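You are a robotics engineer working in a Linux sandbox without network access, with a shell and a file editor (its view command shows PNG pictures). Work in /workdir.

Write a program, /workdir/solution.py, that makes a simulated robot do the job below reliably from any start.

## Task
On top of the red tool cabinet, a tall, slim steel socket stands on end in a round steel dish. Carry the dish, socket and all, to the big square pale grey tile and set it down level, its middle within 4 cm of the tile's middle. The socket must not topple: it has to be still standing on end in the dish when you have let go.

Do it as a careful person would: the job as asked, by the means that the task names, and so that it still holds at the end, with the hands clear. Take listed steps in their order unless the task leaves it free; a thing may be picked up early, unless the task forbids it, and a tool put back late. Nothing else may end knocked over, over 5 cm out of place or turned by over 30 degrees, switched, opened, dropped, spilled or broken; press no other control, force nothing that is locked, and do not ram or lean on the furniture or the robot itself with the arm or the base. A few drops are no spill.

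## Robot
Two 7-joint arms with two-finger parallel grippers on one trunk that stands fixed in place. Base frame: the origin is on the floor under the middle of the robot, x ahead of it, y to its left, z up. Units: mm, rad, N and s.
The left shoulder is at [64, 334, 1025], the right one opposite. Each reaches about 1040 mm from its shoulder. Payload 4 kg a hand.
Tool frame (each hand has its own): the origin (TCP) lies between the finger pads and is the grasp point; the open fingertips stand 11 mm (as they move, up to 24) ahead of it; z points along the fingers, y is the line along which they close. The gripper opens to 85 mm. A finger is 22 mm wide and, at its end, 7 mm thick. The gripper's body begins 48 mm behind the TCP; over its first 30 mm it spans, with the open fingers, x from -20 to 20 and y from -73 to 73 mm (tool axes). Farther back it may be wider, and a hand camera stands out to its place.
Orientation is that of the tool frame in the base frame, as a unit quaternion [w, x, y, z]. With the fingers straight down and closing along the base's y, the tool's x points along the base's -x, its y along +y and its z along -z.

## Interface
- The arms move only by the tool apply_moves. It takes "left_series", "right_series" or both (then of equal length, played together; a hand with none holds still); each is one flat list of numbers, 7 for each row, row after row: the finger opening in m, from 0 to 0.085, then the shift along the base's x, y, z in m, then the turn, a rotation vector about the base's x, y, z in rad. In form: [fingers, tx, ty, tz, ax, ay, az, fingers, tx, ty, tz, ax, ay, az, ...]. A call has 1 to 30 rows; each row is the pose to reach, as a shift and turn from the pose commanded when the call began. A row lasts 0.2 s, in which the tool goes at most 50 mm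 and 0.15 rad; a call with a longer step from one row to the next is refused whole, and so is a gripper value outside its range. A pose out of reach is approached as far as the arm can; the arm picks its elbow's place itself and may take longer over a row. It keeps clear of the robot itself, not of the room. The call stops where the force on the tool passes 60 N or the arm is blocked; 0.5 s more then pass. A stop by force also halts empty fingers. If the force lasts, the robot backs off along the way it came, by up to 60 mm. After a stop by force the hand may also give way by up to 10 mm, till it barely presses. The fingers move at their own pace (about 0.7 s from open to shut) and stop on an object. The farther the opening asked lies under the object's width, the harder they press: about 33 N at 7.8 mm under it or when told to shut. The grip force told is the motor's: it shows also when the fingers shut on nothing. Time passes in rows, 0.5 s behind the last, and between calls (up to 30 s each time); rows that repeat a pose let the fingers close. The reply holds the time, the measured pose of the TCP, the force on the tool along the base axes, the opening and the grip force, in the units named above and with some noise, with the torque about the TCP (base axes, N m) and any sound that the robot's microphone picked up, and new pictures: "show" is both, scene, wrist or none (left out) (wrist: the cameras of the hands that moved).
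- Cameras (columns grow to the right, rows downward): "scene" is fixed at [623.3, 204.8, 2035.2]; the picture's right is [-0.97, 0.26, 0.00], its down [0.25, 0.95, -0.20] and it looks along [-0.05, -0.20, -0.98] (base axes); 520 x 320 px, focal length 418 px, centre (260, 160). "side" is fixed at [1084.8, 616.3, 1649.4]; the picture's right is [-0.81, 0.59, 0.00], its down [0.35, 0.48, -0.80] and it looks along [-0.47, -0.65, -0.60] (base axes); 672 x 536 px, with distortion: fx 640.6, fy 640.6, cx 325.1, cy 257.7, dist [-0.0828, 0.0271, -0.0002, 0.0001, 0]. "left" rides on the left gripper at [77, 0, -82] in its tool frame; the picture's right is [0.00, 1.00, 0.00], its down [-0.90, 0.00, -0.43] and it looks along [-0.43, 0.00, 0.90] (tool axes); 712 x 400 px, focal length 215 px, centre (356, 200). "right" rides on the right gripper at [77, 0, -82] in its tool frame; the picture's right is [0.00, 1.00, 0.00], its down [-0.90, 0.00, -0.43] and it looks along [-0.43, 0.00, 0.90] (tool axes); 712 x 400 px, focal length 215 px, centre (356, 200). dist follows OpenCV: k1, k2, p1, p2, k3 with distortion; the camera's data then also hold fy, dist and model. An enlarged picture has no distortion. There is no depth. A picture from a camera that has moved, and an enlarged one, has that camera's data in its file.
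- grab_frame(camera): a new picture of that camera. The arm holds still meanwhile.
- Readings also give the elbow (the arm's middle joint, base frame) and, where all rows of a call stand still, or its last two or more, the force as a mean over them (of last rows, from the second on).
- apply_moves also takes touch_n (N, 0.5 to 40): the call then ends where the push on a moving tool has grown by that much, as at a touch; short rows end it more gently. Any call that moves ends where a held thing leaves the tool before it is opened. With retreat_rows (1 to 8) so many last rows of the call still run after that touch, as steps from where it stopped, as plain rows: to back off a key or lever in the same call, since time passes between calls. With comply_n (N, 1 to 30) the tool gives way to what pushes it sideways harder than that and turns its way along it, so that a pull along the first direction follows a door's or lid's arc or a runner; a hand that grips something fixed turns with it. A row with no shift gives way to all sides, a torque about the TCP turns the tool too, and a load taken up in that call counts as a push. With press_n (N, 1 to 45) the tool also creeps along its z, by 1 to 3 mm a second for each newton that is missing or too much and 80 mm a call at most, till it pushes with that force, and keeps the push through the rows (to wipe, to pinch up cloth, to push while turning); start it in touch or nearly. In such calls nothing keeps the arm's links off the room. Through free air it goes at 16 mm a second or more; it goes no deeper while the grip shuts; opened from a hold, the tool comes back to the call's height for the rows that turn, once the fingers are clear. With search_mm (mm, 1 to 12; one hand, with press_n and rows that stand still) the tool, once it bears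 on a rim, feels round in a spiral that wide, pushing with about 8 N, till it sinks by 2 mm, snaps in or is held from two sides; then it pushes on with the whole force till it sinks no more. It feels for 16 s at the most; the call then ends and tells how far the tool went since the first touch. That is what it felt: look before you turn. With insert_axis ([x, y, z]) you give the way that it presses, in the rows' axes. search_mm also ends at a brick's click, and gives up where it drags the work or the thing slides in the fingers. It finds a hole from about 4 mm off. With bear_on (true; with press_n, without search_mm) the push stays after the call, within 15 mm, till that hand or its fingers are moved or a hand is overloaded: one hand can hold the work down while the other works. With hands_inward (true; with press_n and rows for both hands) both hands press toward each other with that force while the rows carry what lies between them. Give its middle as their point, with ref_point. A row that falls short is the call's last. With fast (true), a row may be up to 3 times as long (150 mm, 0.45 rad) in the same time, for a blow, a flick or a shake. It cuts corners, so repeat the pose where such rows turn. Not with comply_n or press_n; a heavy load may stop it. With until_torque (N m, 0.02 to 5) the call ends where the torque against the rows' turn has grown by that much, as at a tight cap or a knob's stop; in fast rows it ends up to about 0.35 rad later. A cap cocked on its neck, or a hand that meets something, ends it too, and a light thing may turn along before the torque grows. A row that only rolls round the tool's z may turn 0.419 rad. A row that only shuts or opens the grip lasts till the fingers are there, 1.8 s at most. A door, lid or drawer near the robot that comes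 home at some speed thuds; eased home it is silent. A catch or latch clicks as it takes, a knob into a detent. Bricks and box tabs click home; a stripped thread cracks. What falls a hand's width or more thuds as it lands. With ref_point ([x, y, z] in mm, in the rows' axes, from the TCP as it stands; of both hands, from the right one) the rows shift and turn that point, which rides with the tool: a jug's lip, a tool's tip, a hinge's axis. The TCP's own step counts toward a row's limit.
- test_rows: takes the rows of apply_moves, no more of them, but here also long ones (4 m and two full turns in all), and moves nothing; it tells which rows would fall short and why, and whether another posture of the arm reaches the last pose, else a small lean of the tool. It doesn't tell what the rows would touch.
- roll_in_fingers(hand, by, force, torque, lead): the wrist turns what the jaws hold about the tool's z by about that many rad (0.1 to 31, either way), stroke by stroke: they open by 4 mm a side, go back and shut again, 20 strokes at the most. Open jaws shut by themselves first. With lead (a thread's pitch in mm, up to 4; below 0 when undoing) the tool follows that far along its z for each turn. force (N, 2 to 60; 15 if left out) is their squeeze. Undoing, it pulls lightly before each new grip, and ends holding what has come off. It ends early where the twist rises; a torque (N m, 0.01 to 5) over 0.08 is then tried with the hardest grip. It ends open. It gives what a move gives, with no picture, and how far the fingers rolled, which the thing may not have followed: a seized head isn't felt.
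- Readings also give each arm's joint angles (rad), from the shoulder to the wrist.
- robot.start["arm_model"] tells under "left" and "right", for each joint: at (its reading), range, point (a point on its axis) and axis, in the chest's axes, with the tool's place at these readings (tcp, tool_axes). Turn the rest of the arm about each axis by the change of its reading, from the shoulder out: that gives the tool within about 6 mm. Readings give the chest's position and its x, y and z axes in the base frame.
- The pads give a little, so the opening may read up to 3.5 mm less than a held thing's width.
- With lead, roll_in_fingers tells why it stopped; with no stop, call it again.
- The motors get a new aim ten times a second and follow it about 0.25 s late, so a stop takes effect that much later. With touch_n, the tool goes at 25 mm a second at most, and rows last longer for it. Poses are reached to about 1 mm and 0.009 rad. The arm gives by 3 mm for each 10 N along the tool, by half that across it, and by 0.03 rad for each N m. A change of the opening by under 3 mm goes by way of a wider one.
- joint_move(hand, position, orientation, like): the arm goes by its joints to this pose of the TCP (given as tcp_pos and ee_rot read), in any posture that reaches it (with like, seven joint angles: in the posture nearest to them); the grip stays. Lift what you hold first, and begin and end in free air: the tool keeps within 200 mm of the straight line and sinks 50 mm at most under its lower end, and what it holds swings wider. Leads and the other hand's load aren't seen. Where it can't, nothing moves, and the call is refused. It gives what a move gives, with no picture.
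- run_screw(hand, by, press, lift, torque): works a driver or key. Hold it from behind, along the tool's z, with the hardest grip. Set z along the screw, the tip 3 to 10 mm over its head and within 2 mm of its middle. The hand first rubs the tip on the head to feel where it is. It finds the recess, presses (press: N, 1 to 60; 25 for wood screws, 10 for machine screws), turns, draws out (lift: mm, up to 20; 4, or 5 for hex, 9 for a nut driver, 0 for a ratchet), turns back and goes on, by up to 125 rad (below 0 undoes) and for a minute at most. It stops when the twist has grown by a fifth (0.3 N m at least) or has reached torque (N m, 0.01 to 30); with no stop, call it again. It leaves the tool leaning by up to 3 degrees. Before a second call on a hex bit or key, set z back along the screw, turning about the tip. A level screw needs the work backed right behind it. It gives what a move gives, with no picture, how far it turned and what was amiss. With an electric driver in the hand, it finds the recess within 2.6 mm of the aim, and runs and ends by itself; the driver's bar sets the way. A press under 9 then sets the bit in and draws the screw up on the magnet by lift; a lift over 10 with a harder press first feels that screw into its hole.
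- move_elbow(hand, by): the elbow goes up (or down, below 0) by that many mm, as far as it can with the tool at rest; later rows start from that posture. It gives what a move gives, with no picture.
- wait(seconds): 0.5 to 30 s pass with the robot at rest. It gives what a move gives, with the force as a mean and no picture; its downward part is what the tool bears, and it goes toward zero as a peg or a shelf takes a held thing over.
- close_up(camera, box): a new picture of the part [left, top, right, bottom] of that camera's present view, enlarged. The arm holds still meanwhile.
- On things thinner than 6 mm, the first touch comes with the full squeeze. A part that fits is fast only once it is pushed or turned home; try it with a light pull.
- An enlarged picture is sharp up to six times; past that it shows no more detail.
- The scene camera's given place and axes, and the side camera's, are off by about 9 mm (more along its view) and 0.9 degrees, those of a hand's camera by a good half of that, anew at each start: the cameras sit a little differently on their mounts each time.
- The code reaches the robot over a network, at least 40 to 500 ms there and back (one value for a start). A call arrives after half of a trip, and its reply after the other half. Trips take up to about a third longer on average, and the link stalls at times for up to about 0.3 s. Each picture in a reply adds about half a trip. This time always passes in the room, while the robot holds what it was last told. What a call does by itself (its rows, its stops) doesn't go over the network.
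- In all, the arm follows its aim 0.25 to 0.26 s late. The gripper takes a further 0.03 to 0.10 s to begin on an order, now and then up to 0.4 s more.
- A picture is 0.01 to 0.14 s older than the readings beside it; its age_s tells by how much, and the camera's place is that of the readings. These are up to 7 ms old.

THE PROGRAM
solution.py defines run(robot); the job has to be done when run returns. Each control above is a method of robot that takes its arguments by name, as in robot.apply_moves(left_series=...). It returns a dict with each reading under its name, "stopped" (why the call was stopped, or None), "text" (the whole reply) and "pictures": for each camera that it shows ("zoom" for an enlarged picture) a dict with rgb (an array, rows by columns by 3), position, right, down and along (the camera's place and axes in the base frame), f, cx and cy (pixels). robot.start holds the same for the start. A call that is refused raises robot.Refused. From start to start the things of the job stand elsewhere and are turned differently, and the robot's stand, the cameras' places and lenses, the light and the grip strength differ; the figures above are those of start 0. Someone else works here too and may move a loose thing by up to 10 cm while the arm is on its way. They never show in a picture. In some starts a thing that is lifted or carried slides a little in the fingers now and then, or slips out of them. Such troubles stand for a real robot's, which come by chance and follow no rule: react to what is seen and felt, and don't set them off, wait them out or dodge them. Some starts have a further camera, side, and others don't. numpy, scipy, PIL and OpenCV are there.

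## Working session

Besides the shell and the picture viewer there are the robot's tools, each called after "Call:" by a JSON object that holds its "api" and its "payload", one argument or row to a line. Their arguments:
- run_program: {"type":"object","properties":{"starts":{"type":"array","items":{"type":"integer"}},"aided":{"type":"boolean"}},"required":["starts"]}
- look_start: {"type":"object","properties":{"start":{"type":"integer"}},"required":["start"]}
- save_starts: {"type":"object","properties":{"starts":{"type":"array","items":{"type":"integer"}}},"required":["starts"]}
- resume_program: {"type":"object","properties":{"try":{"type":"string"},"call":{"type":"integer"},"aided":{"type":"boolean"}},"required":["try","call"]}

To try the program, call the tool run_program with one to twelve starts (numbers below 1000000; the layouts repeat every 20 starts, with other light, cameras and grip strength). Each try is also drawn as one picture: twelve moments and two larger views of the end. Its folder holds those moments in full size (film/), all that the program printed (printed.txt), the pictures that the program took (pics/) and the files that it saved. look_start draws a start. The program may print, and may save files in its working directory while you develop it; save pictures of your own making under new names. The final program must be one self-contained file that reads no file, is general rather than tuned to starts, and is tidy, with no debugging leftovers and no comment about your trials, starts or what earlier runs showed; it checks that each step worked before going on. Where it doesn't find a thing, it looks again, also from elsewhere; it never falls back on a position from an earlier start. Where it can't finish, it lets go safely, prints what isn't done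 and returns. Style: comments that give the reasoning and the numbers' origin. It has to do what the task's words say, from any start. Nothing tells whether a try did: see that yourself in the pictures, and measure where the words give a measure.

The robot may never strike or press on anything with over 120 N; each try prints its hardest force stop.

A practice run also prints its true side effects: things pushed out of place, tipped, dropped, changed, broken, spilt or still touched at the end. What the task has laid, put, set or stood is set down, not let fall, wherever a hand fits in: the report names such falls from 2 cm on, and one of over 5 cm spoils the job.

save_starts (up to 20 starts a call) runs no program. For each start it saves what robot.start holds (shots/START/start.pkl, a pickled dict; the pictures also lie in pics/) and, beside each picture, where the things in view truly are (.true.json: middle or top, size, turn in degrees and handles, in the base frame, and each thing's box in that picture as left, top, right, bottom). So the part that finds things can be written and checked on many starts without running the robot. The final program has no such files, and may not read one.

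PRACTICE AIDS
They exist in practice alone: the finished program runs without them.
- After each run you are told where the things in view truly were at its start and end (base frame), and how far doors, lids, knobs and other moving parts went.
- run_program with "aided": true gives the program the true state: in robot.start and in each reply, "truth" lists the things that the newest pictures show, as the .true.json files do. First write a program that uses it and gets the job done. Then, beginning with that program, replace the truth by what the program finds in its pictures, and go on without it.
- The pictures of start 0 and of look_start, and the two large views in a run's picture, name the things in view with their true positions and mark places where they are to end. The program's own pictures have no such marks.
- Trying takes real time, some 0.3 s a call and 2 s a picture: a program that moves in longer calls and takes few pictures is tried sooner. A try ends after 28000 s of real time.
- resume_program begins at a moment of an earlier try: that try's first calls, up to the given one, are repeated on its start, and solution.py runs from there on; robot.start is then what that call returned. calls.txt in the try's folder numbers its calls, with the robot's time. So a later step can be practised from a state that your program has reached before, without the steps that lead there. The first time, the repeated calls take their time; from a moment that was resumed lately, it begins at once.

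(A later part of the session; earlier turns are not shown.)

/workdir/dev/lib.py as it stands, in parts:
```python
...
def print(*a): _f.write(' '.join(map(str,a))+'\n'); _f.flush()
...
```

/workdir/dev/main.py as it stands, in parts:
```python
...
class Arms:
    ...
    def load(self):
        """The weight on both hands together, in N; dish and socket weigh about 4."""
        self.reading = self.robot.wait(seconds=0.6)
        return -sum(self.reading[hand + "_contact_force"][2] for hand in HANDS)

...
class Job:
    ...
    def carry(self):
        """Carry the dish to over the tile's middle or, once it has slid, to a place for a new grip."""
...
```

```bash
cd /workdir; cut -c1-210 runs/011_start30/trace.txt
```

```text
#1 t5 carry_out.turn_cameras_forward L z1206 F(1,-0,0) w85.1 g0 R z1205 F(0,0,-0) w85.2 g0 | D(684,180,981) t0 S(0,0,30) t0 
      search square ['scene'] 0.98 (694,-150,960)
      search square ['side'] 0.98 (712,-138,960)
   find_tile->None tile (694,-150,960) ERR(-11,-8,-9)
#4 t14 carry_out.survey L z1180 F(-0,-0,1) w85.1 g0 R z1180 F(-1,0,0) w85.2 g0 | D(684,180,981) t0 S(0,0,30) t0 
      search circle ['left'] 0.82 (685,183,1002)
      search circle ['right'] 0.74 (685,174,1002)
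   survey->None dish (685.0,183.0,1001.5) tilt(0.0,0.0) ERR(1.0,3.0,-1.0) tile (694,-150,960) ERR(-11,-8,-9)
#7 t26 calibrate.view_dish L z1165 F(0,0,-0) w85.1 g0 R z1166 F(-0,-0,-0) w85.2 g0 | D(684,180,981) t0 S(0,0,30) t0 
      search circle ['left'] 0.85 (685,181,1002)
      search circle ['right'] 0.87 (685,173,1004)
#10 t31 calibrate.view_dish L z1138 F(0,1,0) w85.1 g0 R z1139 F(-1,0,-1) w85.2 g0 | D(684,180,981) t0 S(0,0,30) t0 
      search circle ['left'] 0.92 (686,181,1003)
      search circle ['right'] 0.87 (682,177,997)
#13 t36 calibrate.view_dish L z1134 F(-1,0,1) w85.1 g0 R z1132 F(0,0,-0) w85.2 g0 | D(684,180,981) t0 S(0,0,30) t0 
      search circle ['left'] 0.82 (683,184,1004)
      search circle ['right'] 0.93 (689,178,1003)
#16 t40 calibrate.view_dish L z1103 F(-2,0,-0) w85.1 g0 R z1105 F(0,0,0) w85.2 g0 | D(684,180,981) t0 S(0,0,30) t0 
      search circle ['left'] 0.80 (684,183,1004)
      search circle ['right'] 0.81 (685,173,1003)
      mounts {'left': '(4.4,2.8,0.8)', 'right': '(-4.0,-1.4,-1.2)'} 0.31
   calibrate->None dish (684.3,180.2,1002.8) tilt(0.0,0.0) ERR(0.3,0.2,0.3) tile (694,-150,969) ERR(-11,-8,0)
#19 t45 grip.reach_down L z1105 F(-0,1,0) w26.2 g0 R z1103 F(-0,-0,-1) w26.3 g0 | D(684,180,981) t0 S(0,0,30) t0 
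      search circle ['left', 'right'] 0.83 (684,178,1003)
      share 0.84
   see_dish->True dish (684.2,180.1,1002.8) tilt(0.0,0.0) ERR(0.2,0.1,0.3) tile (694,-150,969) ERR(-11,-8,0)
   see_tile->True dish (684.2,180.1,1002.8) tilt(0.0,0.0) ERR(0.2,0.1,0.3) tile (704,-142,969) ERR(-1,-0,0) depth(-102.2,-100.4)
#22 t48 grip.reach_down L z1053 F(0,-0,0) w26.2 g0 R z1054 F(-0,-1,0) w26.3 g0 | D(684,180,981) t0 S(0,0,30) t0 
      search circle ['left', 'right'] 0.80 (684,178,1003)
      share 0.85
   see_dish->True dish (683.9,179.3,1002.8) tilt(0.0,0.0) ERR(-0.1,-0.7,0.3) tile (704,-142,969) ERR(-1,-0,0)
   see_tile->True dish (683.9,179.3,1002.8) tilt(0.0,0.0) ERR(-0.1,-0.7,0.3) tile (705,-143,969) ERR(-0,-1,0) depth(-50.4,-50.8)
#25 t53 grip.reach_down L z1006 F(0,-1,-0) w26.2 g0 R z1008 F(0,-0,0) w26.3 g0 | D(684,180,981) t0 S(0,0,30) t0 
      search circle ['left', 'right'] 0.68 (686,181,1003)
      share 0.75
   see_dish->True dish (684.6,179.9,1002.8) tilt(0.0,0.0) ERR(0.6,-0.1,0.3) tile (705,-143,969) ERR(-0,-1,0)
   see_tile->True dish (684.6,179.9,1002.8) tilt(0.0,0.0) ERR(0.6,-0.1,0.3) tile (706,-143,969) ERR(1,-1,0) depth(-3.0,-4.7)
#28 t55 reach_down.set_fingers L z1006 F(0,0,-0) w11.5 g0 R z1008 F(-1,-0,-0) w12.4 g0 | D(684,180,981) t0 S(0,0,30) t0 
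#29 t56 grip.reach_down L z1004 F(-1,0,-0) w11.5 g0 R z1004 F(-1,0,1) w12.4 g0 | D(684,180,981) t0 S(0,0,30) t0 
   reach_down->True dish (684.6,179.9,1002.8) tilt(0.0,0.0) ERR(0.6,-0.1,0.3) tile (706,-143,969) ERR(1,-1,0)
#30 t57 pinch.set_fingers L z1004 F(-1,-2,-1) w9.2 g0 R z1005 F(0,2,1) w9.3 g2 | D(684,180,981) t0 S(0,0,30) t0 
#31 t58 pinch.set_fingers L z1005 F(-0,-3,0) w7.2 g3 R z1005 F(0,3,1) w6.9 g7 | D(684,180,981) t0 S(0,0,30) t0 
#32 t60 pinch.set_fingers L z1006 F(-1,-3,2) w5.6 g41 R z1006 F(1,2,2) w6.4 g42 | D(686,179,982) t2 S(1,0,30) t2 
   pinch->True dish (684.6,179.9,1002.8) tilt(0.0,0.0) ERR(-1.4,0.9,-0.7) tile (706,-143,969) ERR(1,-1,0)
#33 t62 carry.move_dish L z1022 F(-2,-4,-2) w5.6 g42 R z1022 F(2,3,-2) w5.9 g42 | D(685,178,999) t3 S(1,0,30) t3 
      share 0.83
   see_tile->True dish (686.0,178.5,1020.8) tilt(0.1,2.8) ERR(1.0,0.5,0.3) tile (706,-142,969) ERR(1,-0,0) depth(-1.3,-1.2)
#36 t64 carry.move_dish L z1028 F(-1,-3,-2) w5.6 g42 R z1027 F(0,3,-2) w5.9 g42 | D(685,178,1004) t3 S(1,0,30) t3 
      share 0.86
   see_tile->True dish (686.2,178.6,1026.3) tilt(0.1,2.8) ERR(1.2,-0.4,0.8) tile (705,-142,969) ERR(0,-0,0) depth(-1.4,-1.1)
#39 t67 carry.move_dish L z1030 F(-0,-0,-1) w11.1 g0 R z1022 F(-0,0,-3) w5.5 g42 | D(688,164,999) t3 S(1,0,30) t4 ['stopped in row 5 (left hand): the force on the tool changed by as much as was asked; the comma
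      share 0.85
   see_tile->True dish (688.2,165.4,1021.1) tilt(1.5,3.1) ERR(1.2,0.4,-0.4) tile (705,-142,969) ERR(0,0,0) depth(-6.3,-2.3)
#42 t69 carry.move_dish L z1036 F(-3,0,-2) w5.9 g42 R z1029 F(4,0,-3) w5.5 g42 | D(687,165,1006) t4 S(2,-1,30) t4 
      share 0.87
   see_tile->True dish (688.9,164.4,1028.0) tilt(0.7,3.7) ERR(1.9,-0.6,0.5) tile (706,-142,969) ERR(1,-0,0) depth(-6.6,-1.3)
#45 t73 carry.move_dish L z1033 F(-2,-0,-2) w5.9 g42 R z1027 F(4,-0,-3) w5.5 g42 | D(691,120,1004) t0 S(0,0,30) t0 
      share 0.85
   see_tile->True dish (690.8,120.1,1026.2) tilt(0.1,0.0) ERR(0.8,0.1,0.7) tile (706,-143,969) ERR(1,-1,0) depth(-6.5,-1.2)
#48 t77 carry.move_dish L z1030 F(-3,0,-1) w5.9 g42 R z1024 F(3,-1,-2) w5.5 g42 | D(693,75,1001) t0 S(1,0,30) t0 
      share 0.86
   see_tile->True dish (693.7,75.2,1023.5) tilt(0.0,0.1) ERR(0.7,0.2,1.0) tile (705,-142,969) ERR(0,-0,0) depth(-6.5,-1.1)
#51 t81 carry.move_dish L z1031 F(-2,1,-2) w5.9 g42 R z1026 F(3,-1,-2) w5.5 g42 | D(696,30,1002) t0 S(0,0,30) t0 
      share 0.86
   see_tile->True dish (696.1,30.5,1024.4) tilt(0.2,0.2) ERR(0.1,0.5,0.9) tile (705,-142,969) ERR(0,-0,0) depth(-6.4,-1.4)
#54 t85 carry.move_dish L z1030 F(-3,1,-1) w5.9 g41 R z1025 F(3,-0,-2) w5.5 g42 | D(698,-15,1001) t0 S(0,0,30) t0 
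      share 0.83
   see_tile->True dish (698.3,-14.4,1023.6) tilt(-0.0,0.2) ERR(0.3,0.6,0.1) tile (706,-142,969) ERR(1,0,0) depth(-6.5,-1.3)
#57 t89 carry.move_dish L z1031 F(-2,1,0) w5.9 g41 R z1025 F(2,-0,-3) w5.5 g42 | D(701,-60,1002) t0 S(0,0,30) t0 
      share 0.84
   see_tile->True dish (701.3,-59.8,1024.4) tilt(-0.1,0.1) ERR(0.3,0.2,0.9) tile (706,-142,969) ERR(1,-0,0) depth(-6.3,-0.9)
#60 t93 carry.move_dish L z1030 F(-4,0,-1) w5.9 g41 R z1025 F(3,-0,-3) w5.5 g42 | D(703,-105,1002) t0 S(0,0,30) t0 
      share 0.83
   see_tile->True dish (703.6,-104.8,1023.5) tilt(-0.2,0.1) ERR(0.6,0.2,1.0) tile (705,-142,969) ERR(0,-0,0) depth(-6.8,-1.4)
#63 t96 carry.move_dish L z1032 F(-3,2,-1) w5.9 g41 R z1025 F(2,-2,-4) w5.5 g42 | D(706,-142,999) t1 S(1,0,30) t1 
      share 0.83
   see_tile->True dish (706.8,-142.1,1021.3) tilt(-0.4,0.8) ERR(0.8,-0.1,0.8) tile (706,-142,969) ERR(1,-0,0) depth(-10.7,-3.4)
#66 t99 let_go.move_dish L z1023 F(-3,2,-0) w5.9 g41 R z1017 F(3,-2,-3) w5.5 g41 | D(706,-143,991) t1 S(1,0,30) t1 
#67 t100 let_go.load L z1023 F(-3,3,-1) w5.9 g41 R z1017 F(4,-2,-3) w5.5 g42 | D(706,-143,991) t1 S(1,0,30) t1 
#68 t101 let_go.move_dish L z1022 F(-2,1,0) w5.9 g41 R z1016 F(2,-3,-2) w5.5 g42 | D(706,-143,990) t1 S(1,0,30) t1 
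#69 t102 let_go.load L z1022 F(-1,1,1) w5.9 g42 R z1016 F(3,-2,-2) w5.5 g42 | D(706,-143,990) t1 S(1,0,30) t1 
#70 t103 let_go.move_dish L z1022 F(-2,2,4) w5.9 g42 R z1016 F(1,-3,-0) w5.5 g42 | D(706,-143,990) t0 S(0,0,30) t0 
#71 t104 let_go.load L z1022 F(-3,2,3) w5.9 g41 R z1016 F(2,-3,1) w5.5 g41 | D(706,-143,990) t0 S(0,0,30) t0 
#72 t106 release.set_fingers L z1022 F(0,-1,-0) w10.2 g0 R z1015 F(0,1,0) w9.9 g0 | D(706,-142,990) t0 S(0,0,30) t0 
#73 t107 release.set_fingers L z1022 F(1,-0,-1) w11.8 g0 R z1015 F(0,-0,1) w12.3 g0 | D(706,-142,990) t0 S(0,0,30) t0 
#74 t108 release.set_fingers L z1022 F(0,0,1) w26.2 g0 R z1015 F(0,0,0) w25.8 g0 | D(706,-142,990) t0 S(0,0,30) t0 
#75 t111 let_go.release L z1110 F(-1,0,-0) w26.2 g0 R z1112 F(-0,1,-0) w25.8 g0 | D(706,-142,990) t0 S(0,0,30) t0 
#76 t113 inspect.view_dish L z1176 F(1,0,0) w84.5 g0 R z1175 F(1,-1,1) w84.9 g0 | D(706,-142,990) t0 S(0,0,30) t0 
      search circle ['left', 'right'] 0.56 (707,-141,1012)
      share 0.87
   see_dish->True dish (705.9,-141.7,1011.8) tilt(0.0,0.0) ERR(-0.1,0.3,0.3) tile (706,-142,969) ERR(1,-0,0)
   see_tile->True dish (705.9,-141.7,1011.8) tilt(0.0,0.0) ERR(-0.1,0.3,0.3) tile (705,-142,969) ERR(-0,0,0) depth(-164.1,-163.6)
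      search mouth ['left', 'right'] 0.49 (707,-140,1058)
   inspect->None dish (705.9,-141.7,1011.8) tilt(0.0,0.0) ERR(-0.1,0.3,0.3) tile (705,-142,969) ERR(-0,0,0)
```

```bash
cd /workdir; python - <<'E'
import pickle
L=pickle.load(open('runs/011_start30/log.pkl','rb'))
g=[x for x in L if x[0]=='grab_frame']
print(list(g[0][2].keys()))
for n,k,r in L[38:44]:
    if r: print(n,k,r['time_s'],r.get('left_grip_width'),r.get('left_finger_force'),r.get('left_tcp_pos'))
E
cat > dev/sum3.py <<'E'
import sys,glob,re,numpy as np
for d in sorted(glob.glob(f'/workdir/runs/{sys.argv[1]}_start*'),key=lambda s:int(s.split('start')[-1])):
    T=open(d+'/trace.txt').read(); out=[]
    sh=[float(x) for x in re.findall(r'share (\S+)',T)]
    E=[np.abs(eval(x)).max() for x in re.findall(r'see_\w+->True dish \S+ tilt\S+ ERR(\S+)',T)]
    TE=[np.abs(eval(x)).max() for x in re.findall(r'see_tile->True .* tile \S+ ERR(\S+)',T)]
    St=[int(x) for x in re.findall(r' S\S+ t(\d+)',T)]
    S=re.findall(r' S(\S+) t\d+',T)
    seq=''
    for l in T.split('\n'):
        if 'pinch->' in l: seq+=' G' if 'True' in l else ' g!'
        if 'reach_down->False' in l: seq+=' r!'
        if 'see_tile->False' in l: seq+='t'
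        if 'see_dish->False' in l: seq+='d'
        if 'nearest_flat' in l: seq+='[flat]'
        if 'clear_empty' in l and 'set_fingers' not in l: seq+='[EMPTY]'
        if ' carry.move_dish' in l: seq+='x' if 'force on the tool' in l else 'L' if 'left the tool' in l else '.'
        if 'let_go.load' in l: seq+='v'
        if 'inspect.view_dish' in l: seq+='I'
        if 'out of reach' in l: seq+='R'
        if 'survey->' in l: seq+='S'
        if 'mounts' in l: seq+='C'+l.split()[-1]
    tl=max([np.hypot(*eval(x)) for x in re.findall(r'tilt(\(\S+\))',T)] or [0])
    print(d.split('_')[-1],seq,f'| pinchcalls {T.count("pinch.set_f")} share {min(sh or [0]):.2f} maxtilt {tl:.0f} mouth',re.findall(r'search mouth .*\] (\S+)',T), f'err {max(E):.1f} tile {max(TE):.0f} St{max(St)} S{S[-1]}' if E else '')
E
python dev/sum3.py 011
```

```text
['stopped', 'text', 'taken', 'truth', 'pictures']
start30 SC0.31 G..x........vvvI | pinchcalls 3 share 0.75 maxtilt 4 mouth ['0.49'] err 1.9 tile 1 St4 S(0,0,30)
start31 SC0.19 G...........vvvI | pinchcalls 3 share 0.81 maxtilt 1 mouth ['0.62'] err 1.0 tile 3 St1 S(0,0,30)Traceback (most recent call last):
  File "<stdin>", line 6, in <module>
KeyError: 'time_s'
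```

```bash
cd /workdir && cat dev/main.py
```

```text
"""Carry a steel dish, with a socket standing in it, to the middle of a tile.

The socket tips at about 20 degrees (28 mm wide, 74 mm tall), and a dish pinched at one
side can swing that far in the fingers. So the dish is carried like a tray: each hand
pinches the wall on its own side, and both move as one, low and slowly. The hand cameras
watch the dish at every step; if it slides in the fingers it is put down and gripped anew.

Lengths are in mm and angles in rad, in the base frame. A dish pose is the middle of the rim
and the tilt about x and y; a tile pose is the middle of its top face and its turn about z.
"""
import cv2
import numpy as np
from scipy.optimize import least_squares
from scipy.spatial.transform import Rotation

HANDS = ("left", "right")
SIDE = {"left": 1.0, "right": -1.0}
UP = np.array([0.0, 0.0, 1.0])

# Measured sizes of the things. Their places and heights come from the pictures.
RIM_RADIUS = 75.3               # outer edge of the dish's rolled rim
RIM_HEIGHT = 42.5               # over the underside of the foot
FLOOR_RADIUS = 64.3             # the crease between the dish's floor and wall,
FLOOR_DEPTH = 29.0              # and its depth under the rim
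FOOT_RADIUS = 45.0
WALL_SLANT = np.radians(20)     # outward from the vertical
MOUTH_RADIUS = 11.5             # the hexagonal hole in the socket's top,
MOUTH_HEIGHT = 46.0             # and its height over the rim
TILE_SIDE = 300.0
TILE_THICKNESS = 9.0

# From the robot's description and arm model.
SHOULDER = np.array([64.0, 334.0, 0.0])     # the left one, from the chest
WRIST_TO_TCP = 309.5
STRETCH = 690.0                 # shoulder to wrist; 40 short of a straight arm
TIP_AHEAD = 24.0                # shut fingertips, ahead of the TCP
FINGER_HALF_WIDTH = 11.0
ROW_TIME = 0.2
TRAVEL_SPEED = 150.0            # eased, these two peak at 47 mm and 0.14 rad a row,
TURN_SPEED = 0.45               # just inside the limits of 50 mm and 0.15 rad
MOUNT_DOUBT = np.array([4.0, 4.0, 7.0, 0.01, 0.01, 0.01])   # a hand camera's place and turn

# How the job is done.
GRIP_RADIUS = 74.3              # where the middle of the wall meets the rim's plane
GRIP_DEPTH = 25.4               # fingertips down the wall: 5 short of the floor
OPENING = 26.0                  # 11 to spare on either side of the wall
HOVER = 100.0                   # over the grip: the fingertips clear the socket by 25
CLEARANCE = 12.0                # foot over tile: a slip is a fall of 2 cm at the most
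STEP = 45.0                     # between two looks; no snag can shift the tile by 5 cm
MAX_SLIDE = 8.0                 # a third of the grip's depth
FIRM_GRIP = 15.0                # N, about half the nominal squeeze
LEVEL = np.radians(3.5)         # a sixth of the socket's tipping angle
TOLERANCE = 25.0                # of the 40 allowed; the rest is left for errors of measure

# Shifts (x, y) of the hands' overview of the cabinet, for looking again from elsewhere.
OVERVIEWS = ((0, 0), (90, 110), (90, -110), (-70, 0))
# Views of the dish as (lean, slant, roll) in degrees and the hand's offset to its own side.
# They turn the tool about all three axes, which tells a camera's offset from the dish's.
VIEWINGS = ((30, 0, 0, 115), (30, 20, 40, 55), (30, 20, -40, 55), (55, 20, 0, 90))


class Unfinished(Exception):
    """The job cannot be finished; the message says what is amiss."""


# ---------------------------------------------------------------- shapes

def turn(vector):
    return Rotation.from_rotvec(vector).as_matrix()


def tilt_of(dish):
    return np.array([dish[3], dish[4], 0.0])


def circle(pose, radius=RIM_RADIUS):
    """An outline, here the rim's: points on it and the outward direction at each."""
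    angle = np.arange(120) * 2 * np.pi / 120
    outward = np.c_[np.cos(angle), np.sin(angle), 0 * angle] @ turn(tilt_of(pose)).T
    return pose[:3] + radius * outward, outward


def rings(pose):
    """Rim and floor crease. The crease stays sharp where the rim fades against the tile."""
    rim, outward = circle(pose)
    crease = rim + (FLOOR_RADIUS - RIM_RADIUS) * outward - FLOOR_DEPTH * turn(tilt_of(pose))[:, 2]
    return np.r_[rim, crease], np.r_[outward, outward]


def mouth(pose):
    return circle(pose, MOUTH_RADIUS)


def square(pose):
    angle = pose[3] + np.repeat(np.arange(4) * np.pi / 2, 30)
    outward = np.c_[np.cos(angle), np.sin(angle), 0 * angle]
    along = np.tile(np.linspace(-0.47, 0.47, 30), 4)[:, None] * np.cross(UP, outward)
    return pose[:3] + TILE_SIDE * (outward / 2 + along), outward


def tile_poses(middle, heights):
    """A square repeats every 90 degrees; steps of 3 put its corners within 6 mm."""
    return [np.array([*middle[:2], z, yaw]) for z in heights for yaw in np.radians(range(0, 90, 3))]


def dish_poses(middle, heights):
    return [np.array([*middle[:2], z, 0.0, 0.0]) for z in heights]


def edge_distance(tile, place):
    """How far a place lies outside the tile; below 0 on it."""
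    beyond = np.abs((place[:2] - tile[:2]) @ turn(UP * tile[3])[:2, :2]) - TILE_SIDE / 2
    return np.linalg.norm(np.maximum(beyond, 0)) + min(beyond.max(), 0)


# ---------------------------------------------------------------- seeing

class View:
    """A picture, its camera, and the grippers that hide parts of it."""

    def __init__(self, camera, picture, arms, mount):
        self.camera, self.mount = camera, mount
        self.f = picture["f"]
        self.centre = np.array([picture["cx"], picture["cy"]]) - 0.5    # counted in pixel middles
        self.eye = np.array(picture["position"], float)
        self.axes = np.array([picture["right"], picture["down"], picture["along"]], float)
        rgb = np.ascontiguousarray(picture["rgb"])
        if "dist" in picture:
            given, plain = (np.array([[self.f, 0, self.centre[0]], [0, fy, self.centre[1]], [0, 0, 1]])
                            for fy in (picture["fy"], self.f))
            rgb = cv2.undistort(rgb, given, np.array(picture["dist"], float), None, plain)
        self.rgb = rgb.astype(np.float32)
        self.grippers = []
        for hand in HANDS:
            # Boxes in the tool frame, with a margin: finger, linkage and knuckle of each side.
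            gap = arms.width(hand) / 2
            boxes = [((-14, gap - 3, -20), (14, gap + 12, 27)),
                     ((-22, gap - 5, -50), (22, gap + 32, -12)),
                     ((-22, 0, -80), (22, 73, -42))]
            boxes += [((a[0], -b[1], a[2]), (b[0], -a[1], b[2])) for a, b in boxes]
            if hand != camera:
                boxes.append(((-55, -55, -330), (100, 55, -70)))    # body, camera and wrist
            self.grippers.append((*arms.pose(hand), np.array(boxes, float)))

    def project(self, points, mount=None):
        mount = self.mount if mount is None else mount
        local = ((points - self.eye) @ self.axes.T - mount[:3]) @ turn(mount[3:])
        return self.f * local[:, :2] / np.maximum(local[:, 2:], 1.0) + self.centre

    def shows(self, points, behind=None):
        """Which points are in the picture and not hidden by a gripper or by the dish `behind`."""
        pixels = self.project(points)
        shown = np.all((pixels > 4) & (pixels < np.array(self.rgb.shape[1::-1]) - 5), axis=1)
        eye = self.eye + self.mount[:3] @ self.axes
        for position, axes, boxes in self.grippers:
            start, ray = (eye - position) @ axes, (points - eye) @ axes + 1e-9
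            for low, high in boxes:
                a, b = (low - start) / ray, (high - start) / ray
                enters, leaves = np.minimum(a, b).max(1), np.maximum(a, b).min(1)
                shown &= np.maximum(enters, 0) > np.minimum(leaves, 1)
        if behind is not None:
            for depth, radius in ((0, RIM_RADIUS), (FLOOR_DEPTH, FLOOR_RADIUS)):
                share = (behind[2] - depth - eye[2]) / (points[:, 2:] - eye[2])
                crossing = eye + share * (points - eye) - behind[:3]
                shown &= np.linalg.norm(crossing[:, :2], axis=1) > radius + 5
        return shown

    def sample(self, pixels, blur=0.0):
        image = cv2.GaussianBlur(self.rgb, (0, 0), blur) if blur > 0.4 else self.rgb
        return cv2.remap(image, pixels.astype(np.float32), None, cv2.INTER_LINEAR,
                         borderMode=cv2.BORDER_REPLICATE)


# `pale` below means a pale thing on the dark mat. Its edges are taken from the blue channel,
# where the red lip and the tile's brown sides are as dark as the mat, and must get darker
# outward. Without `pale`, any change of colour across the outline counts.

def edge_map(views, middle, cells, step, pale, behind):
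    """Edge directions on the level plane through `middle`, and how much of it is in view.

    Every clear edge counts alike, so neither exposure nor glare outweighs the shape.
    """
    ticks = np.arange(-cells, cells + 1) * step
    shape = (len(ticks), len(ticks))
    points = (middle[:3] + np.dstack([*np.meshgrid(ticks, ticks), np.zeros(shape)])).reshape(-1, 3)
    field, seen = 0, 0
    for view in views:
        pixels_per_cell = step * view.f / np.linalg.norm(middle[:3] - view.eye)
        top = view.sample(view.project(points).reshape(*shape, 2), 0.4 * pixels_per_cell)
        gy, gx = np.gradient(np.sqrt(top[..., 2:] if pale else top), axis=(0, 1))
        grain = 0.5 if pale else 0.2    # slopes below this are texture and noise
        power = (gx ** 2 + gy ** 2).mean(-1, keepdims=True) + grain ** 2
        if pale:
            edges = -np.dstack([gx, gy]) / np.sqrt(power)
        else:                           # the doubled angle is the same for both signs
            edges = np.dstack([(gx ** 2 - gy ** 2).mean(-1), (2 * gx * gy).mean(-1)]) / power
        shown = view.shows(points, behind).reshape(shape)
        field, seen = field + edges * shown[..., None], seen + shown
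    return (field / len(views)).astype(np.float32), (seen / len(views)).astype(np.float32)


def search(views, outline, poses, reach, step, pale, least, behind=None):
    """The best place for a level outline within `reach` of the poses, and its score.

    The score is 1 if edges run along all of the outline that is in view, about 0 by chance.
    It is cut down where less than the share `least` of the outline is in view.
    """
    best, best_score, height = None, -np.inf, None
    cells = int(reach / step)
    for pose in poses:
        points, outward = outline(pose)
        size = int(np.linalg.norm(points - pose[:3], axis=1).max() / step) + 1
        if pose[2] != height:
            height = pose[2]
            field, seen = edge_map(views, pose, size + cells, step, pale, behind)
        nx, ny = outward[:, 0], outward[:, 1]
        column, row = np.round((points - pose[:3])[:, :2] / step + size).astype(int).T
        wanted = np.zeros((2 * size + 1, 2 * size + 1, 2), np.float32)
        count = np.zeros(wanted.shape[:2], np.float32)
        np.add.at(wanted, (row, column), np.c_[nx, ny] if pale else np.c_[nx ** 2 - ny ** 2, 2 * nx * ny])
        np.add.at(count, (row, column), 1)
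        score = cv2.matchTemplate(field, wanted, cv2.TM_CCORR)
        score /= np.maximum(cv2.matchTemplate(seen, count, cv2.TM_CCORR), least * len(points))
        row, column = np.unravel_index(score.argmax(), score.shape)
        if score[row, column] > best_score:
            best_score = score[row, column]
            best = np.r_[pose[:2] + (np.array([column, row]) - cells) * step, pose[2:]]
    return best, best_score


def best_of(results):
    return max(results, key=lambda result: result[1])


class Edges:
    """The edges that a view shows within `window` pixels of an outline."""

    def __init__(self, view, outline, pose, window, pale, behind=None):
        points, outward = outline(pose)
        usable = view.shows(points, behind)
        if outline is not square:
            # Seen from outside its slant, the near wall hides the crease and blurs the rim.
            sight = view.eye - points
            usable &= (sight * outward).sum(1) < np.tan(WALL_SLANT) * sight[:, 2]
        pixels = view.project(points)
        along = view.project(points + np.cross(UP, outward)) - pixels
        along /= np.linalg.norm(along, axis=1, keepdims=True) + 1e-9
        across = along[:, ::-1] * (1, -1)
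        across *= np.sign((across * (view.project(points + outward) - pixels)).sum(1))[:, None]
        offsets = np.arange(-window - 1, window + 1.01, 0.25)
        lines = pixels[:, None] + offsets[:, None] * across[:, None]
        profile = np.mean([view.sample(lines + k * along[:, None]) for k in range(-2, 3)], axis=0)
        drop = profile[:, :-6] - profile[:, 6:]     # over 1.5 pixels
        strength = drop[..., 2] if pale else np.sqrt((drop ** 2).mean(-1))
        inner = strength[:, 1:-1]
        # Highlights run just inside the rim, so the outermost clear edge is the true one.
        # Clear is 5 grey levels, over the grain, and a third of the line's strongest.
        clear = inner > np.maximum(5, inner.max(1, keepdims=True) / 3)
        peaks = clear & (inner >= strength[:, :-2]) & (inner > strength[:, 2:])
        outermost = offsets[4:-4][::-1][peaks[:, ::-1].argmax(1)]
        self.view, self.expected, self.found = view, usable.sum(), usable & peaks.any(1)
        self.pixels = (pixels + outermost[:, None] * across)[self.found]
        self.across = across[self.found]

    def misfit(self, points, mount=None):
        """How many pixels the outline's points lie off these edges."""
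        return ((self.view.project(points[self.found], mount) - self.pixels) * self.across).sum(1)


def refine(views, outline, pose, doubt, pale, behind=None):
    """Fit a pose to the edges near its outline; `doubt` is how far each number may be off.

    Gives the pose and the share of the outline in view that then lies on an edge.
    """
    change = np.zeros(len(pose))
    for window in (8, 5, 3, 2):
        edges = [Edges(view, outline, pose + change * doubt, window, pale, behind) for view in views]

        def residuals(trial):
            points = outline(pose + trial * doubt)[0]
            return np.concatenate([part.misfit(points) for part in edges] + [trial])

        solved = least_squares(residuals, change, loss="cauchy", f_scale=window / 4)
        change = solved.x
    hits = np.sum(np.abs(solved.fun[:-len(pose)]) < 1.2)
    # Under 40 points, little more than one side of the tile, cannot fix a pose.
    return pose + change * doubt, hits / max(sum(part.expected for part in edges), 40)


def fit_dish(views, guesses):
    """The dish's pose near the guesses, or None. A fit only pulls in some 4 degrees of tilt."""
    tilts = np.radians((-7, 0, 7))
    pose, share = best_of(refine(views, rings, guess + (0, 0, 0, x, y), (5, 5, 5, 0.05, 0.05), False)
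                          for guess in guesses for x in tilts for y in tilts)
    return pose if share > 0.6 else None


def fit_mounts(sightings, dish):
    """The dish place and the hand cameras' mounts that explain the rim's edges in all views.
< truncated lines 301-405 >
...b:
    def __init__(self, robot):
        self.robot, self.arms = robot, Arms(robot)
        self.mounts = dict.fromkeys((*HANDS, "scene", "side"), np.zeros(6))
        self.dish = self.tile = None

    def carry_out(self):
        self.turn_cameras_forward()
        self.survey()
        self.calibrate()
        for _ in range(8):      # each slide or slip takes one more grip
            self.grip()
            self.carry()
            self.let_go()
            if self.placed():
                self.inspect()
                if self.placed():
                    return
        raise Unfinished("the dish kept slipping and is not at the tile's middle")

    def placed(self):
        return (np.linalg.norm(self.dish[:2] - self.tile[:2]) < TOLERANCE
                and np.linalg.norm(tilt_of(self.dish)) < LEVEL)

    def surface_under(self, place):
        return self.tile[2] - (TILE_THICKNESS if edge_distance(self.tile, place) > 0 else 0)

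    def foot_height(self):
        """The height of the foot's lowest point."""
        return self.dish[2] - RIM_HEIGHT - FOOT_RADIUS * np.linalg.norm(tilt_of(self.dish))

    # Looking

    def look(self, cameras=HANDS):
        return [View(camera, self.robot.grab_frame(camera=camera)["pictures"][camera], self.arms, self.mounts[camera])
                for camera in cameras]

    def find_tile(self, views):
        """Search the robot's whole reach, at bench heights; the tile's size tells its height."""
        poses = tile_poses((700, 0), range(840, 1101, 20))
        tile, score = best_of(search([view], square, poses, 450, 6, True, 0.7) for view in views)
        if score > 0.7:
            self.tile = tile

    def turn_cameras_forward(self):
        """The hands start with their cameras toward the robot, half a turn from the working pose.

        The first two thirds of that turn are made the way in which the last joint has room.
        """
        targets = {}
        for hand in HANDS:
            model, (position, axes) = self.robot.start["arm_model"][hand], self.arms.pose(hand)
            spin = -np.radians(120) * np.sign(model["at"][6]) * np.array(model["axis"][6])
            targets[hand] = np.array([400, SIDE[hand] * 250, position[2]]), turn(spin) @ axes
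        self.arms.travel(targets)

    def survey(self):
        """Find tile and dish roughly.

        The dish is looked for with the hand cameras alone: from far above, round things on the
        floor look the same size, from close by they do not.
        """
        fixed = [camera for camera in ("scene", "side") if camera in self.robot.start["pictures"]]
        self.arms.opening = dict.fromkeys(HANDS, 85.0)
        for x, y in OVERVIEWS:
            if self.tile is None:
                self.find_tile(self.look(fixed))
            # From 220 over the tile, the hand cameras' wide view takes in the whole cabinet top.
            height = self.arms.pose("left")[0][2] if self.tile is None else self.tile[2] + 220
            self.arms.travel({hand: (np.array([520 + x, SIDE[hand] * 170 + y, height]),
                                     tool_axes(hand, 0, np.radians(35), 0)) for hand in HANDS})
            views = self.look()
            if self.tile is None:
                self.find_tile(views)
            if self.tile is not None:
                # A fixed camera's height of the tile may be 40 mm off.
                rim = self.tile[2] - TILE_THICKNESS + RIM_HEIGHT
                poses = dish_poses(self.tile, rim + np.arange(-48, 49, 8))
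                dish, score = best_of(search([view], circle, poses, 600, 3, False, 0.7) for view in views)
                if score > 0.45:
                    self.dish = dish
                    return
        raise Unfinished(f"the {'tile' if self.tile is None else 'dish'} was not found")

    def view_dish(self, lean, slant, roll, aside):
        """Look at the dish from one of the VIEWINGS, leaning further where the arm is short."""
        heading = self.choose_approach()[0]
        self.arms.opening = dict.fromkeys(HANDS, 85.0)
        targets = {}
        for hand in HANDS:
            for degrees in range(lean, 66, 5):
                axes = tool_axes(hand, heading, np.radians(degrees), np.radians(slant))
                # At this place in the tool frame the dish shows clear above the fingers.
                position = self.dish[:3] - axes @ (27, SIDE[hand] * aside, 205)
                position[2] = max(position[2], self.dish[2] + HOVER)
                targets[hand] = position, axes @ turn(UP * np.radians(roll))
                if self.arms.stretch(hand, targets[hand]) < STRETCH:
                    break
        self.arms.travel(targets)
        return self.look()

    def calibrate(self):
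        """Measure how the hand cameras sit: they can be 10 mm off, and the grip needs 2."""
        for _ in range(3):
            sightings = []
            for viewing in VIEWINGS:
                for view in self.view_dish(*viewing):
                    poses = dish_poses(self.dish, self.dish[2] + np.arange(-24, 25, 6))
                    dish, score = search([view], circle, poses, 140, 2, True, 0.6)
                    if score > 0.5:
                        self.dish = refine([view], circle, dish, (10, 10, 10, 0, 0), True)[0]
                        sightings.append(Edges(view, circle, self.dish, 2, True))
            if len(sightings) < 2 * len(VIEWINGS) - 1:
                self.survey()
                continue
            dish, mounts, misfit = fit_mounts(sightings, self.dish)
            if misfit < 0.8:    # more, and the dish was moved between the views
                self.dish = dish
                self.mounts.update(mounts)
                self.tile[2] += dish[2] - RIM_HEIGHT - self.surface_under(dish)
                return
        raise Unfinished("the dish's place could not be measured")

    def see_dish(self, views):
        """Measure the standing dish anew, wherever within 14 cm it may have been moved."""
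        heights = self.tile[2] + RIM_HEIGHT - np.array([0, TILE_THICKNESS])
        found, _ = search(views, circle, dish_poses(self.dish, heights), 140, 2, False, 0.4)
        dish = fit_dish(views, (found, self.dish))
        if dish is None:
            return False
        # On a flat place its height and tilt are known better than one look can tell them.
        flat = np.array([*dish[:2], self.surface_under(dish) + RIM_HEIGHT, 0, 0])
        if abs(dish[2] - flat[2]) < 3 and np.linalg.norm(tilt_of(dish)) < LEVEL:
            dish = refine(views, rings, flat, (3, 3, 0, 0, 0), False)[0]
        self.dish = dish
        return True

    def see_tile(self, views):
        """Check that the tile is still where it was, and find it again if it is not."""
        doubt = (5, 5, 0, 0.03)
        tile, share = refine(views, square, self.tile, doubt, True, self.dish)
        if share < 0.8:     # two sides in three still fit a tile that was pushed along them
            found, _ = search(views, square, tile_poses(self.tile, [self.tile[2]]), 160, 4, True, 0.2, self.dish)
            tile, share = best_of([(tile, share), refine(views, square, found, doubt, True, self.dish)])
        if share > 0.6:
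            self.tile = tile
        return share > 0.6

    def inspect(self):
        """With the hands clear, measure dish and tile and see that the socket still stands."""
        for viewing in VIEWINGS:
            views = self.view_dish(*viewing)
            seen = self.see_dish(views) and self.see_tile(views)
            # Only a standing socket shows its mouth at this height to both cameras.
            top = dish_poses(self.dish, [self.dish[2] + MOUTH_HEIGHT])
            if seen and search(views, mouth, top, 50, 1, False, 0.6)[1] > 0.38:
                return
        raise Unfinished("the socket is not standing in the dish" if seen
                         else "dish and tile could not be seen for the last check")

    # Gripping

    def choose_approach(self):
        """The heading and the least lean with which both hands reach both dish and tile."""
        places = self.dish, np.array([*self.tile[:2], self.tile[2] + RIM_HEIGHT, 0, 0])
        options = []
        for lean in np.radians(range(25, 56, 5)):
            for heading in np.radians(range(-30, 31, 5)):
                stretch = max(self.arms.stretch(hand, raised(grip_pose(hand, place, heading, lean), HOVER))
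                              for hand in HANDS for place in places)
                options.append((max(stretch, STRETCH), lean, stretch, heading))
        _, lean, _, heading = min(options)
        return heading, lean

    def grip(self):
        for _ in range(5):
            if self.reach_down() and self.pinch():
                return
            self.release()
            if not self.see_dish(self.look()):
                self.survey()
        raise Unfinished("the dish could not be gripped")

    def reach_down(self):
        """Bring the fingers down astride the wall, with a look at each stage."""
        heading, lean = self.choose_approach()

        def poses(height):
            return {hand: raised(grip_pose(hand, self.dish, heading, lean), height) for hand in HANDS}

        def dish_stayed():
            aim, views = self.dish, self.look()
            seen = self.see_dish(views)
            self.see_tile(views)
            return seen and np.linalg.norm(self.dish[:3] - aim[:3]) < 4

        self.arms.opening = dict.fromkeys(HANDS, OPENING)
        for height in (HOVER, HOVER / 2):
            self.arms.travel(poses(height))
            if not dish_stayed():
                return False
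        # Open, the outer finger hangs lower, so the last 3 mm wait till it has half shut.
        # A touch of 3 N is less than it takes to tip the dish.
        if self.arms.move(poses(3), 25, touch_n=3) or not dish_stayed():
            return False
        self.arms.set_fingers(12)
        return not self.arms.move(poses(0), 10) and self.arms.miss(poses(0)) < 4

    def pinch(self):
        """Shut in stages, as a sudden squeeze jolts the socket; a slack grip is taken again."""
        for opening in (9, 6, 0):
            self.arms.set_fingers(opening)
        for hand in HANDS * 2:
            if self.arms.reading[hand + "_finger_force"] < FIRM_GRIP:
                for opening in (9, 0):
                    self.arms.set_fingers(opening, [hand])
        return len(self.arms.holding()) == 2

    # Carrying

    def grip_depths(self):
        """How far under the rim's plane each TCP is."""
        normal = turn(tilt_of(self.dish))[:, 2]
        return np.array([(self.dish[:3] - self.arms.pose(hand)[0]) @ normal for hand in HANDS])

    def move_dish(self, shift, speed, **options):
        """Move both hands as one body, and turn a tilted dish back to level on the way."""
        tilt = tilt_of(self.dish)
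        back = -tilt if np.linalg.norm(tilt) > LEVEL else 0 * tilt
        middle, before = self.dish[:3], {hand: self.arms.pose(hand) for hand in HANDS}
        self.arms.move({hand: (middle + shift + turn(back) @ (position - middle), turn(back) @ axes)
                        for hand, (position, axes) in before.items()}, speed, **options)
        # A call may end early, so the dish is reckoned from how far the hands really went.
        went = np.mean([self.arms.pose(hand)[0] - before[hand][0] for hand in HANDS], axis=0)
        self.dish = self.dish + (*went, *back[:2])

    def nearest_flat_place(self):
        """The nearest place on the route where the dish would not stand across the tile's edge."""
        way = self.tile[:2] - self.dish[:2]
        places = (self.dish[:2] + length * way / (np.linalg.norm(way) + 1e-9)
                  for length in sorted(range(-200, 201, 5), key=abs))
        return next(place for place in places if not -20 < edge_distance(self.tile, place) < FOOT_RADIUS + 10)

    def carry(self):
        """Carry the dish to over the tile's middle or, once it has slid, to a place for a new grip."""
        depths, refuge = self.grip_depths(), None
        for _ in range(30):
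            way = (self.tile[:2] if refuge is None else refuge) - self.dish[:2]
            distance = np.linalg.norm(way)
            if distance < 5:
                return
            rise = self.tile[2] + CLEARANCE - self.foot_height()
            if rise > CLEARANCE / 3:    # up first, so that the foot drags over nothing
                self.move_dish(UP * rise, 15)
            else:                       # 4 N a hand is what it takes to push the tile
                self.move_dish(np.r_[way * min(1, STEP / distance), rise], 25, touch_n=4)
            views = self.look()
            dish = fit_dish(views, (self.dish, self.dish - (0, 0, 14, 0, 0)))   # also slid down
            if dish is not None:
                self.dish = dish
            self.see_tile(views)
            self.clear_empty_hands()
            holding = self.arms.holding()
            if not holding:
                return
            sound = dish is not None and len(holding) == 2 and max(depths - self.grip_depths()) < MAX_SLIDE
            if refuge is None and not sound:
                refuge = self.nearest_flat_place()

    def clear_empty_hands(self):
        """A hand that lost the wall rises, lest the rim strike it as the dish is levelled."""
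        for hand in HANDS:
            if self.arms.opening[hand] == 0 and hand not in self.arms.holding():
                self.arms.move({hand: raised(self.arms.pose(hand), RIM_HEIGHT)}, 60)
                self.arms.set_fingers(OPENING, [hand])

    # Letting go

    def let_go(self):
        """Lower the dish until the hands bear no weight; only then open them and rise."""
        if self.arms.holding():
            gap = self.foot_height() - self.surface_under(self.dish)
            self.move_dish(-UP * max(gap - 1, 0), 10, touch_n=4)
            for _ in range(30):
                if self.arms.load() < 0:
                    break
                # The arms give so much that 2 mm past the touch press with only about 4 N.
                self.move_dish(-UP * 2, 8)
        self.release()

    def release(self):
        """Open in stages, so that any strain between the hands eases off gently, and rise."""
        for opening in (9, 12, OPENING):
            self.arms.set_fingers(opening, [hand for hand in HANDS if self.arms.opening[hand] < opening])
        poses = {hand: self.arms.pose(hand) for hand in HANDS}
        self.arms.move({hand: raised(pose, max(self.dish[2] + HOVER - pose[0][2], 0))
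                        for hand, pose in poses.items()}, 60)


def run(robot):
    job = Job(robot)
    try:
        job.carry_out()
    except (Unfinished, robot.Refused) as trouble:
        print(f"Not done: {trouble}.")
        if job.dish is not None:
            job.let_go()
    else:
        print(f"The dish stands {np.linalg.norm(job.dish[:2] - job.tile[:2]):.0f} mm from the tile's middle, "
              "with the socket on end.")
```

```bash
cd /workdir && cat dev/hook.py && cat dev/sum3.py && ls runs
```

```text
# ======== dev hook
import pickle as _pk
_f=open('trace.txt','w'); _T={}; _log=[]
def _w(*a): _f.write(' '.join(map(str,a))+'\n'); _f.flush()
_v=lambda v,p=0:'('+','.join(f'{x:.{p}f}' for x in v)+')'
class _Proxy:
    def __init__(s,r): s.r=r; s.start=r.start; s.Refused=r.Refused; s.n=0; s.take(r.start)
    def take(s,r): _T.update({t['name'].split()[-1]:t for t in r.get('truth',[])})
    def __getattr__(s,name):
        def call(**kw):
            r=getattr(s.r,name)(**kw); s.take(r); s.n+=1
            _log.append((name,{k:v for k,v in kw.items() if 'series' not in k},{k:(v if k!='pictures' else {c:{a:(b if a!='rgb' else cv2.imencode('.png',b)[1]) for a,b in p.items()} for c,p in v.items()}) for k,v in r.items()}))
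            if name!='grab_frame':
                import sys
                fr=sys._getframe(1); names=[]
                while fr and len(names)<3:
                    if fr.f_code.co_name not in('move','wrap','travel'): names.append(fr.f_code.co_name)
                    fr=fr.f_back
                extra=[l[:100] for l in r['text'].split('\n') if not l.startswith(('time_s','left_','right_','chest','left joints','right joints'))]
                line=f"#{s.n} t{r['time_s']:.0f} {names[1]}.{names[0]} "+' '.join(f"{h[0].upper()} z{r[h+'_tcp_pos'][2]:.0f} F{_v(r[h+'_contact_force'])} w{r[h+'_grip_width']} g{r[h+'_finger_force']:.0f}" for h in HANDS)
                if 'dish' in _T:
                    D=_T['dish']; line+=f" | D{_v(D['centre'])} t{D['tilt']}"
                    if 'socket' in _T: line+=f" S{_v(np.array(_T['socket']['centre'])-D['centre'])} t{_T['socket']['tilt']}"
                _w(line,extra or '')
            return r
        return call
def _patch(name):
    f=getattr(Job,name)
    def wrap(self,*a,**k):
        r=f(self,*a,**k); line=f'   {name}->{r if name!="nearest_flat_place" else _v(r)}'
        if self.dish is not None:
            line+=f' dish {_v(self.dish[:3],1)} tilt{_v(np.degrees(self.dish[3:]),1)}'
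            if 'dish' in _T: line+=f" ERR{_v(self.dish[:3]-_T['dish']['centre']-UP*21.5,1)}"
        if self.tile is not None:
            line+=f' tile {_v(self.tile[:3])}'
            if 'tile' in _T: line+=f" ERR{_v(self.tile[:3]-_T['tile']['centre']-UP*5)}"
        if name=='see_tile': line+=f' depth{_v(self.grip_depths(),1)}'
        _w(line); return r
    setattr(Job,name,wrap)
for _n in ('find_tile','survey','calibrate','see_dish','see_tile','nearest_flat_place','inspect','pinch','reach_down'): _patch(_n)
_search=search
def search(views,outline,*a,**k):
    r=_search(views,outline,*a,**k); _w(f'      search {outline.__name__} {[v.camera for v in views]} {r[1]:.2f} {_v(r[0][:3])}'); return r
_best=best_of
def best_of(x):
    x=list(x); r=_best(x)
    if len(x)>8: _w(f'      share {r[1]:.2f}')
    return r
_fm=fit_mounts
def fit_mounts(*a):
    r=_fm(*a); _w('      mounts',{h:_v(m[:3],1) for h,m in r[1].items()},f'{r[2]:.2f}'); _log.append(('mounts',r[1],None)); return r
_run=run
def run(robot):
    try: _run(_Proxy(robot))
    finally: _pk.dump(_log,open('log.pkl','wb'))
import sys,glob,re,numpy as np
for d in sorted(glob.glob(f'/workdir/runs/{sys.argv[1]}_start*'),key=lambda s:int(s.split('start')[-1])):
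    T=open(d+'/trace.txt').read(); out=[]
    sh=[float(x) for x in re.findall(r'share (\S+)',T)]
    E=[np.abs(eval(x)).max() for x in re.findall(r'see_\w+->True dish \S+ tilt\S+ ERR(\S+)',T)]
    TE=[np.abs(eval(x)).max() for x in re.findall(r'see_tile->True .* tile \S+ ERR(\S+)',T)]
    St=[int(x) for x in re.findall(r' S\S+ t(\d+)',T)]
    S=re.findall(r' S(\S+) t\d+',T)
    seq=''
    for l in T.split('\n'):
        if 'pinch->' in l: seq+=' G' if 'True' in l else ' g!'
        if 'reach_down->False' in l: seq+=' r!'
        if 'see_tile->False' in l: seq+='t'
        if 'see_dish->False' in l: seq+='d'
        if 'nearest_flat' in l: seq+='[flat]'
        if 'clear_empty' in l and 'set_fingers' not in l: seq+='[EMPTY]'
        if ' carry.move_dish' in l: seq+='x' if 'force on the tool' in l else 'L' if 'left the tool' in l else '.'
        if 'let_go.load' in l: seq+='v'
        if 'inspect.view_dish' in l: seq+='I'
        if 'out of reach' in l: seq+='R'
        if 'survey->' in l: seq+='S'
        if 'mounts' in l: seq+='C'+l.split()[-1]
    tl=max([np.hypot(*eval(x)) for x in re.findall(r'tilt(\(\S+\))',T)] or [0])
    print(d.split('_')[-1],seq,f'| pinchcalls {T.count("pinch.set_f")} share {min(sh or [0]):.2f} maxtilt {tl:.0f} mouth',re.findall(r'search mouth .*\] (\S+)',T), f'err {max(E):.1f} tile {max(TE):.0f} St{max(St)} S{S[-1]}' if E else '')
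002_start0
003_start0
004_start0
004_start1
004_start10
004_start11
004_start2
004_start3
004_start4
004_start5
004_start6
004_start7
004_start8
004_start9
005_start5
006_start1
006_start11
006_start12
006_start13
006_start14
006_start15
006_start16
006_start17
006_start3
006_start6
006_start7
006_start9
007_start17
008_start0
008_start11
008_start15
008_start9
009_start18
009_start19
009_start20
009_start21
009_start22
009_start23
009_start24
009_start25
009_start26
009_start27
009_start28
009_start29
010_start30
010_start31
010_start32
010_start33
010_start34
010_start35
010_start36
010_start37
010_start38
010_start39
010_start40
010_start42
011_start30
011_start31
```

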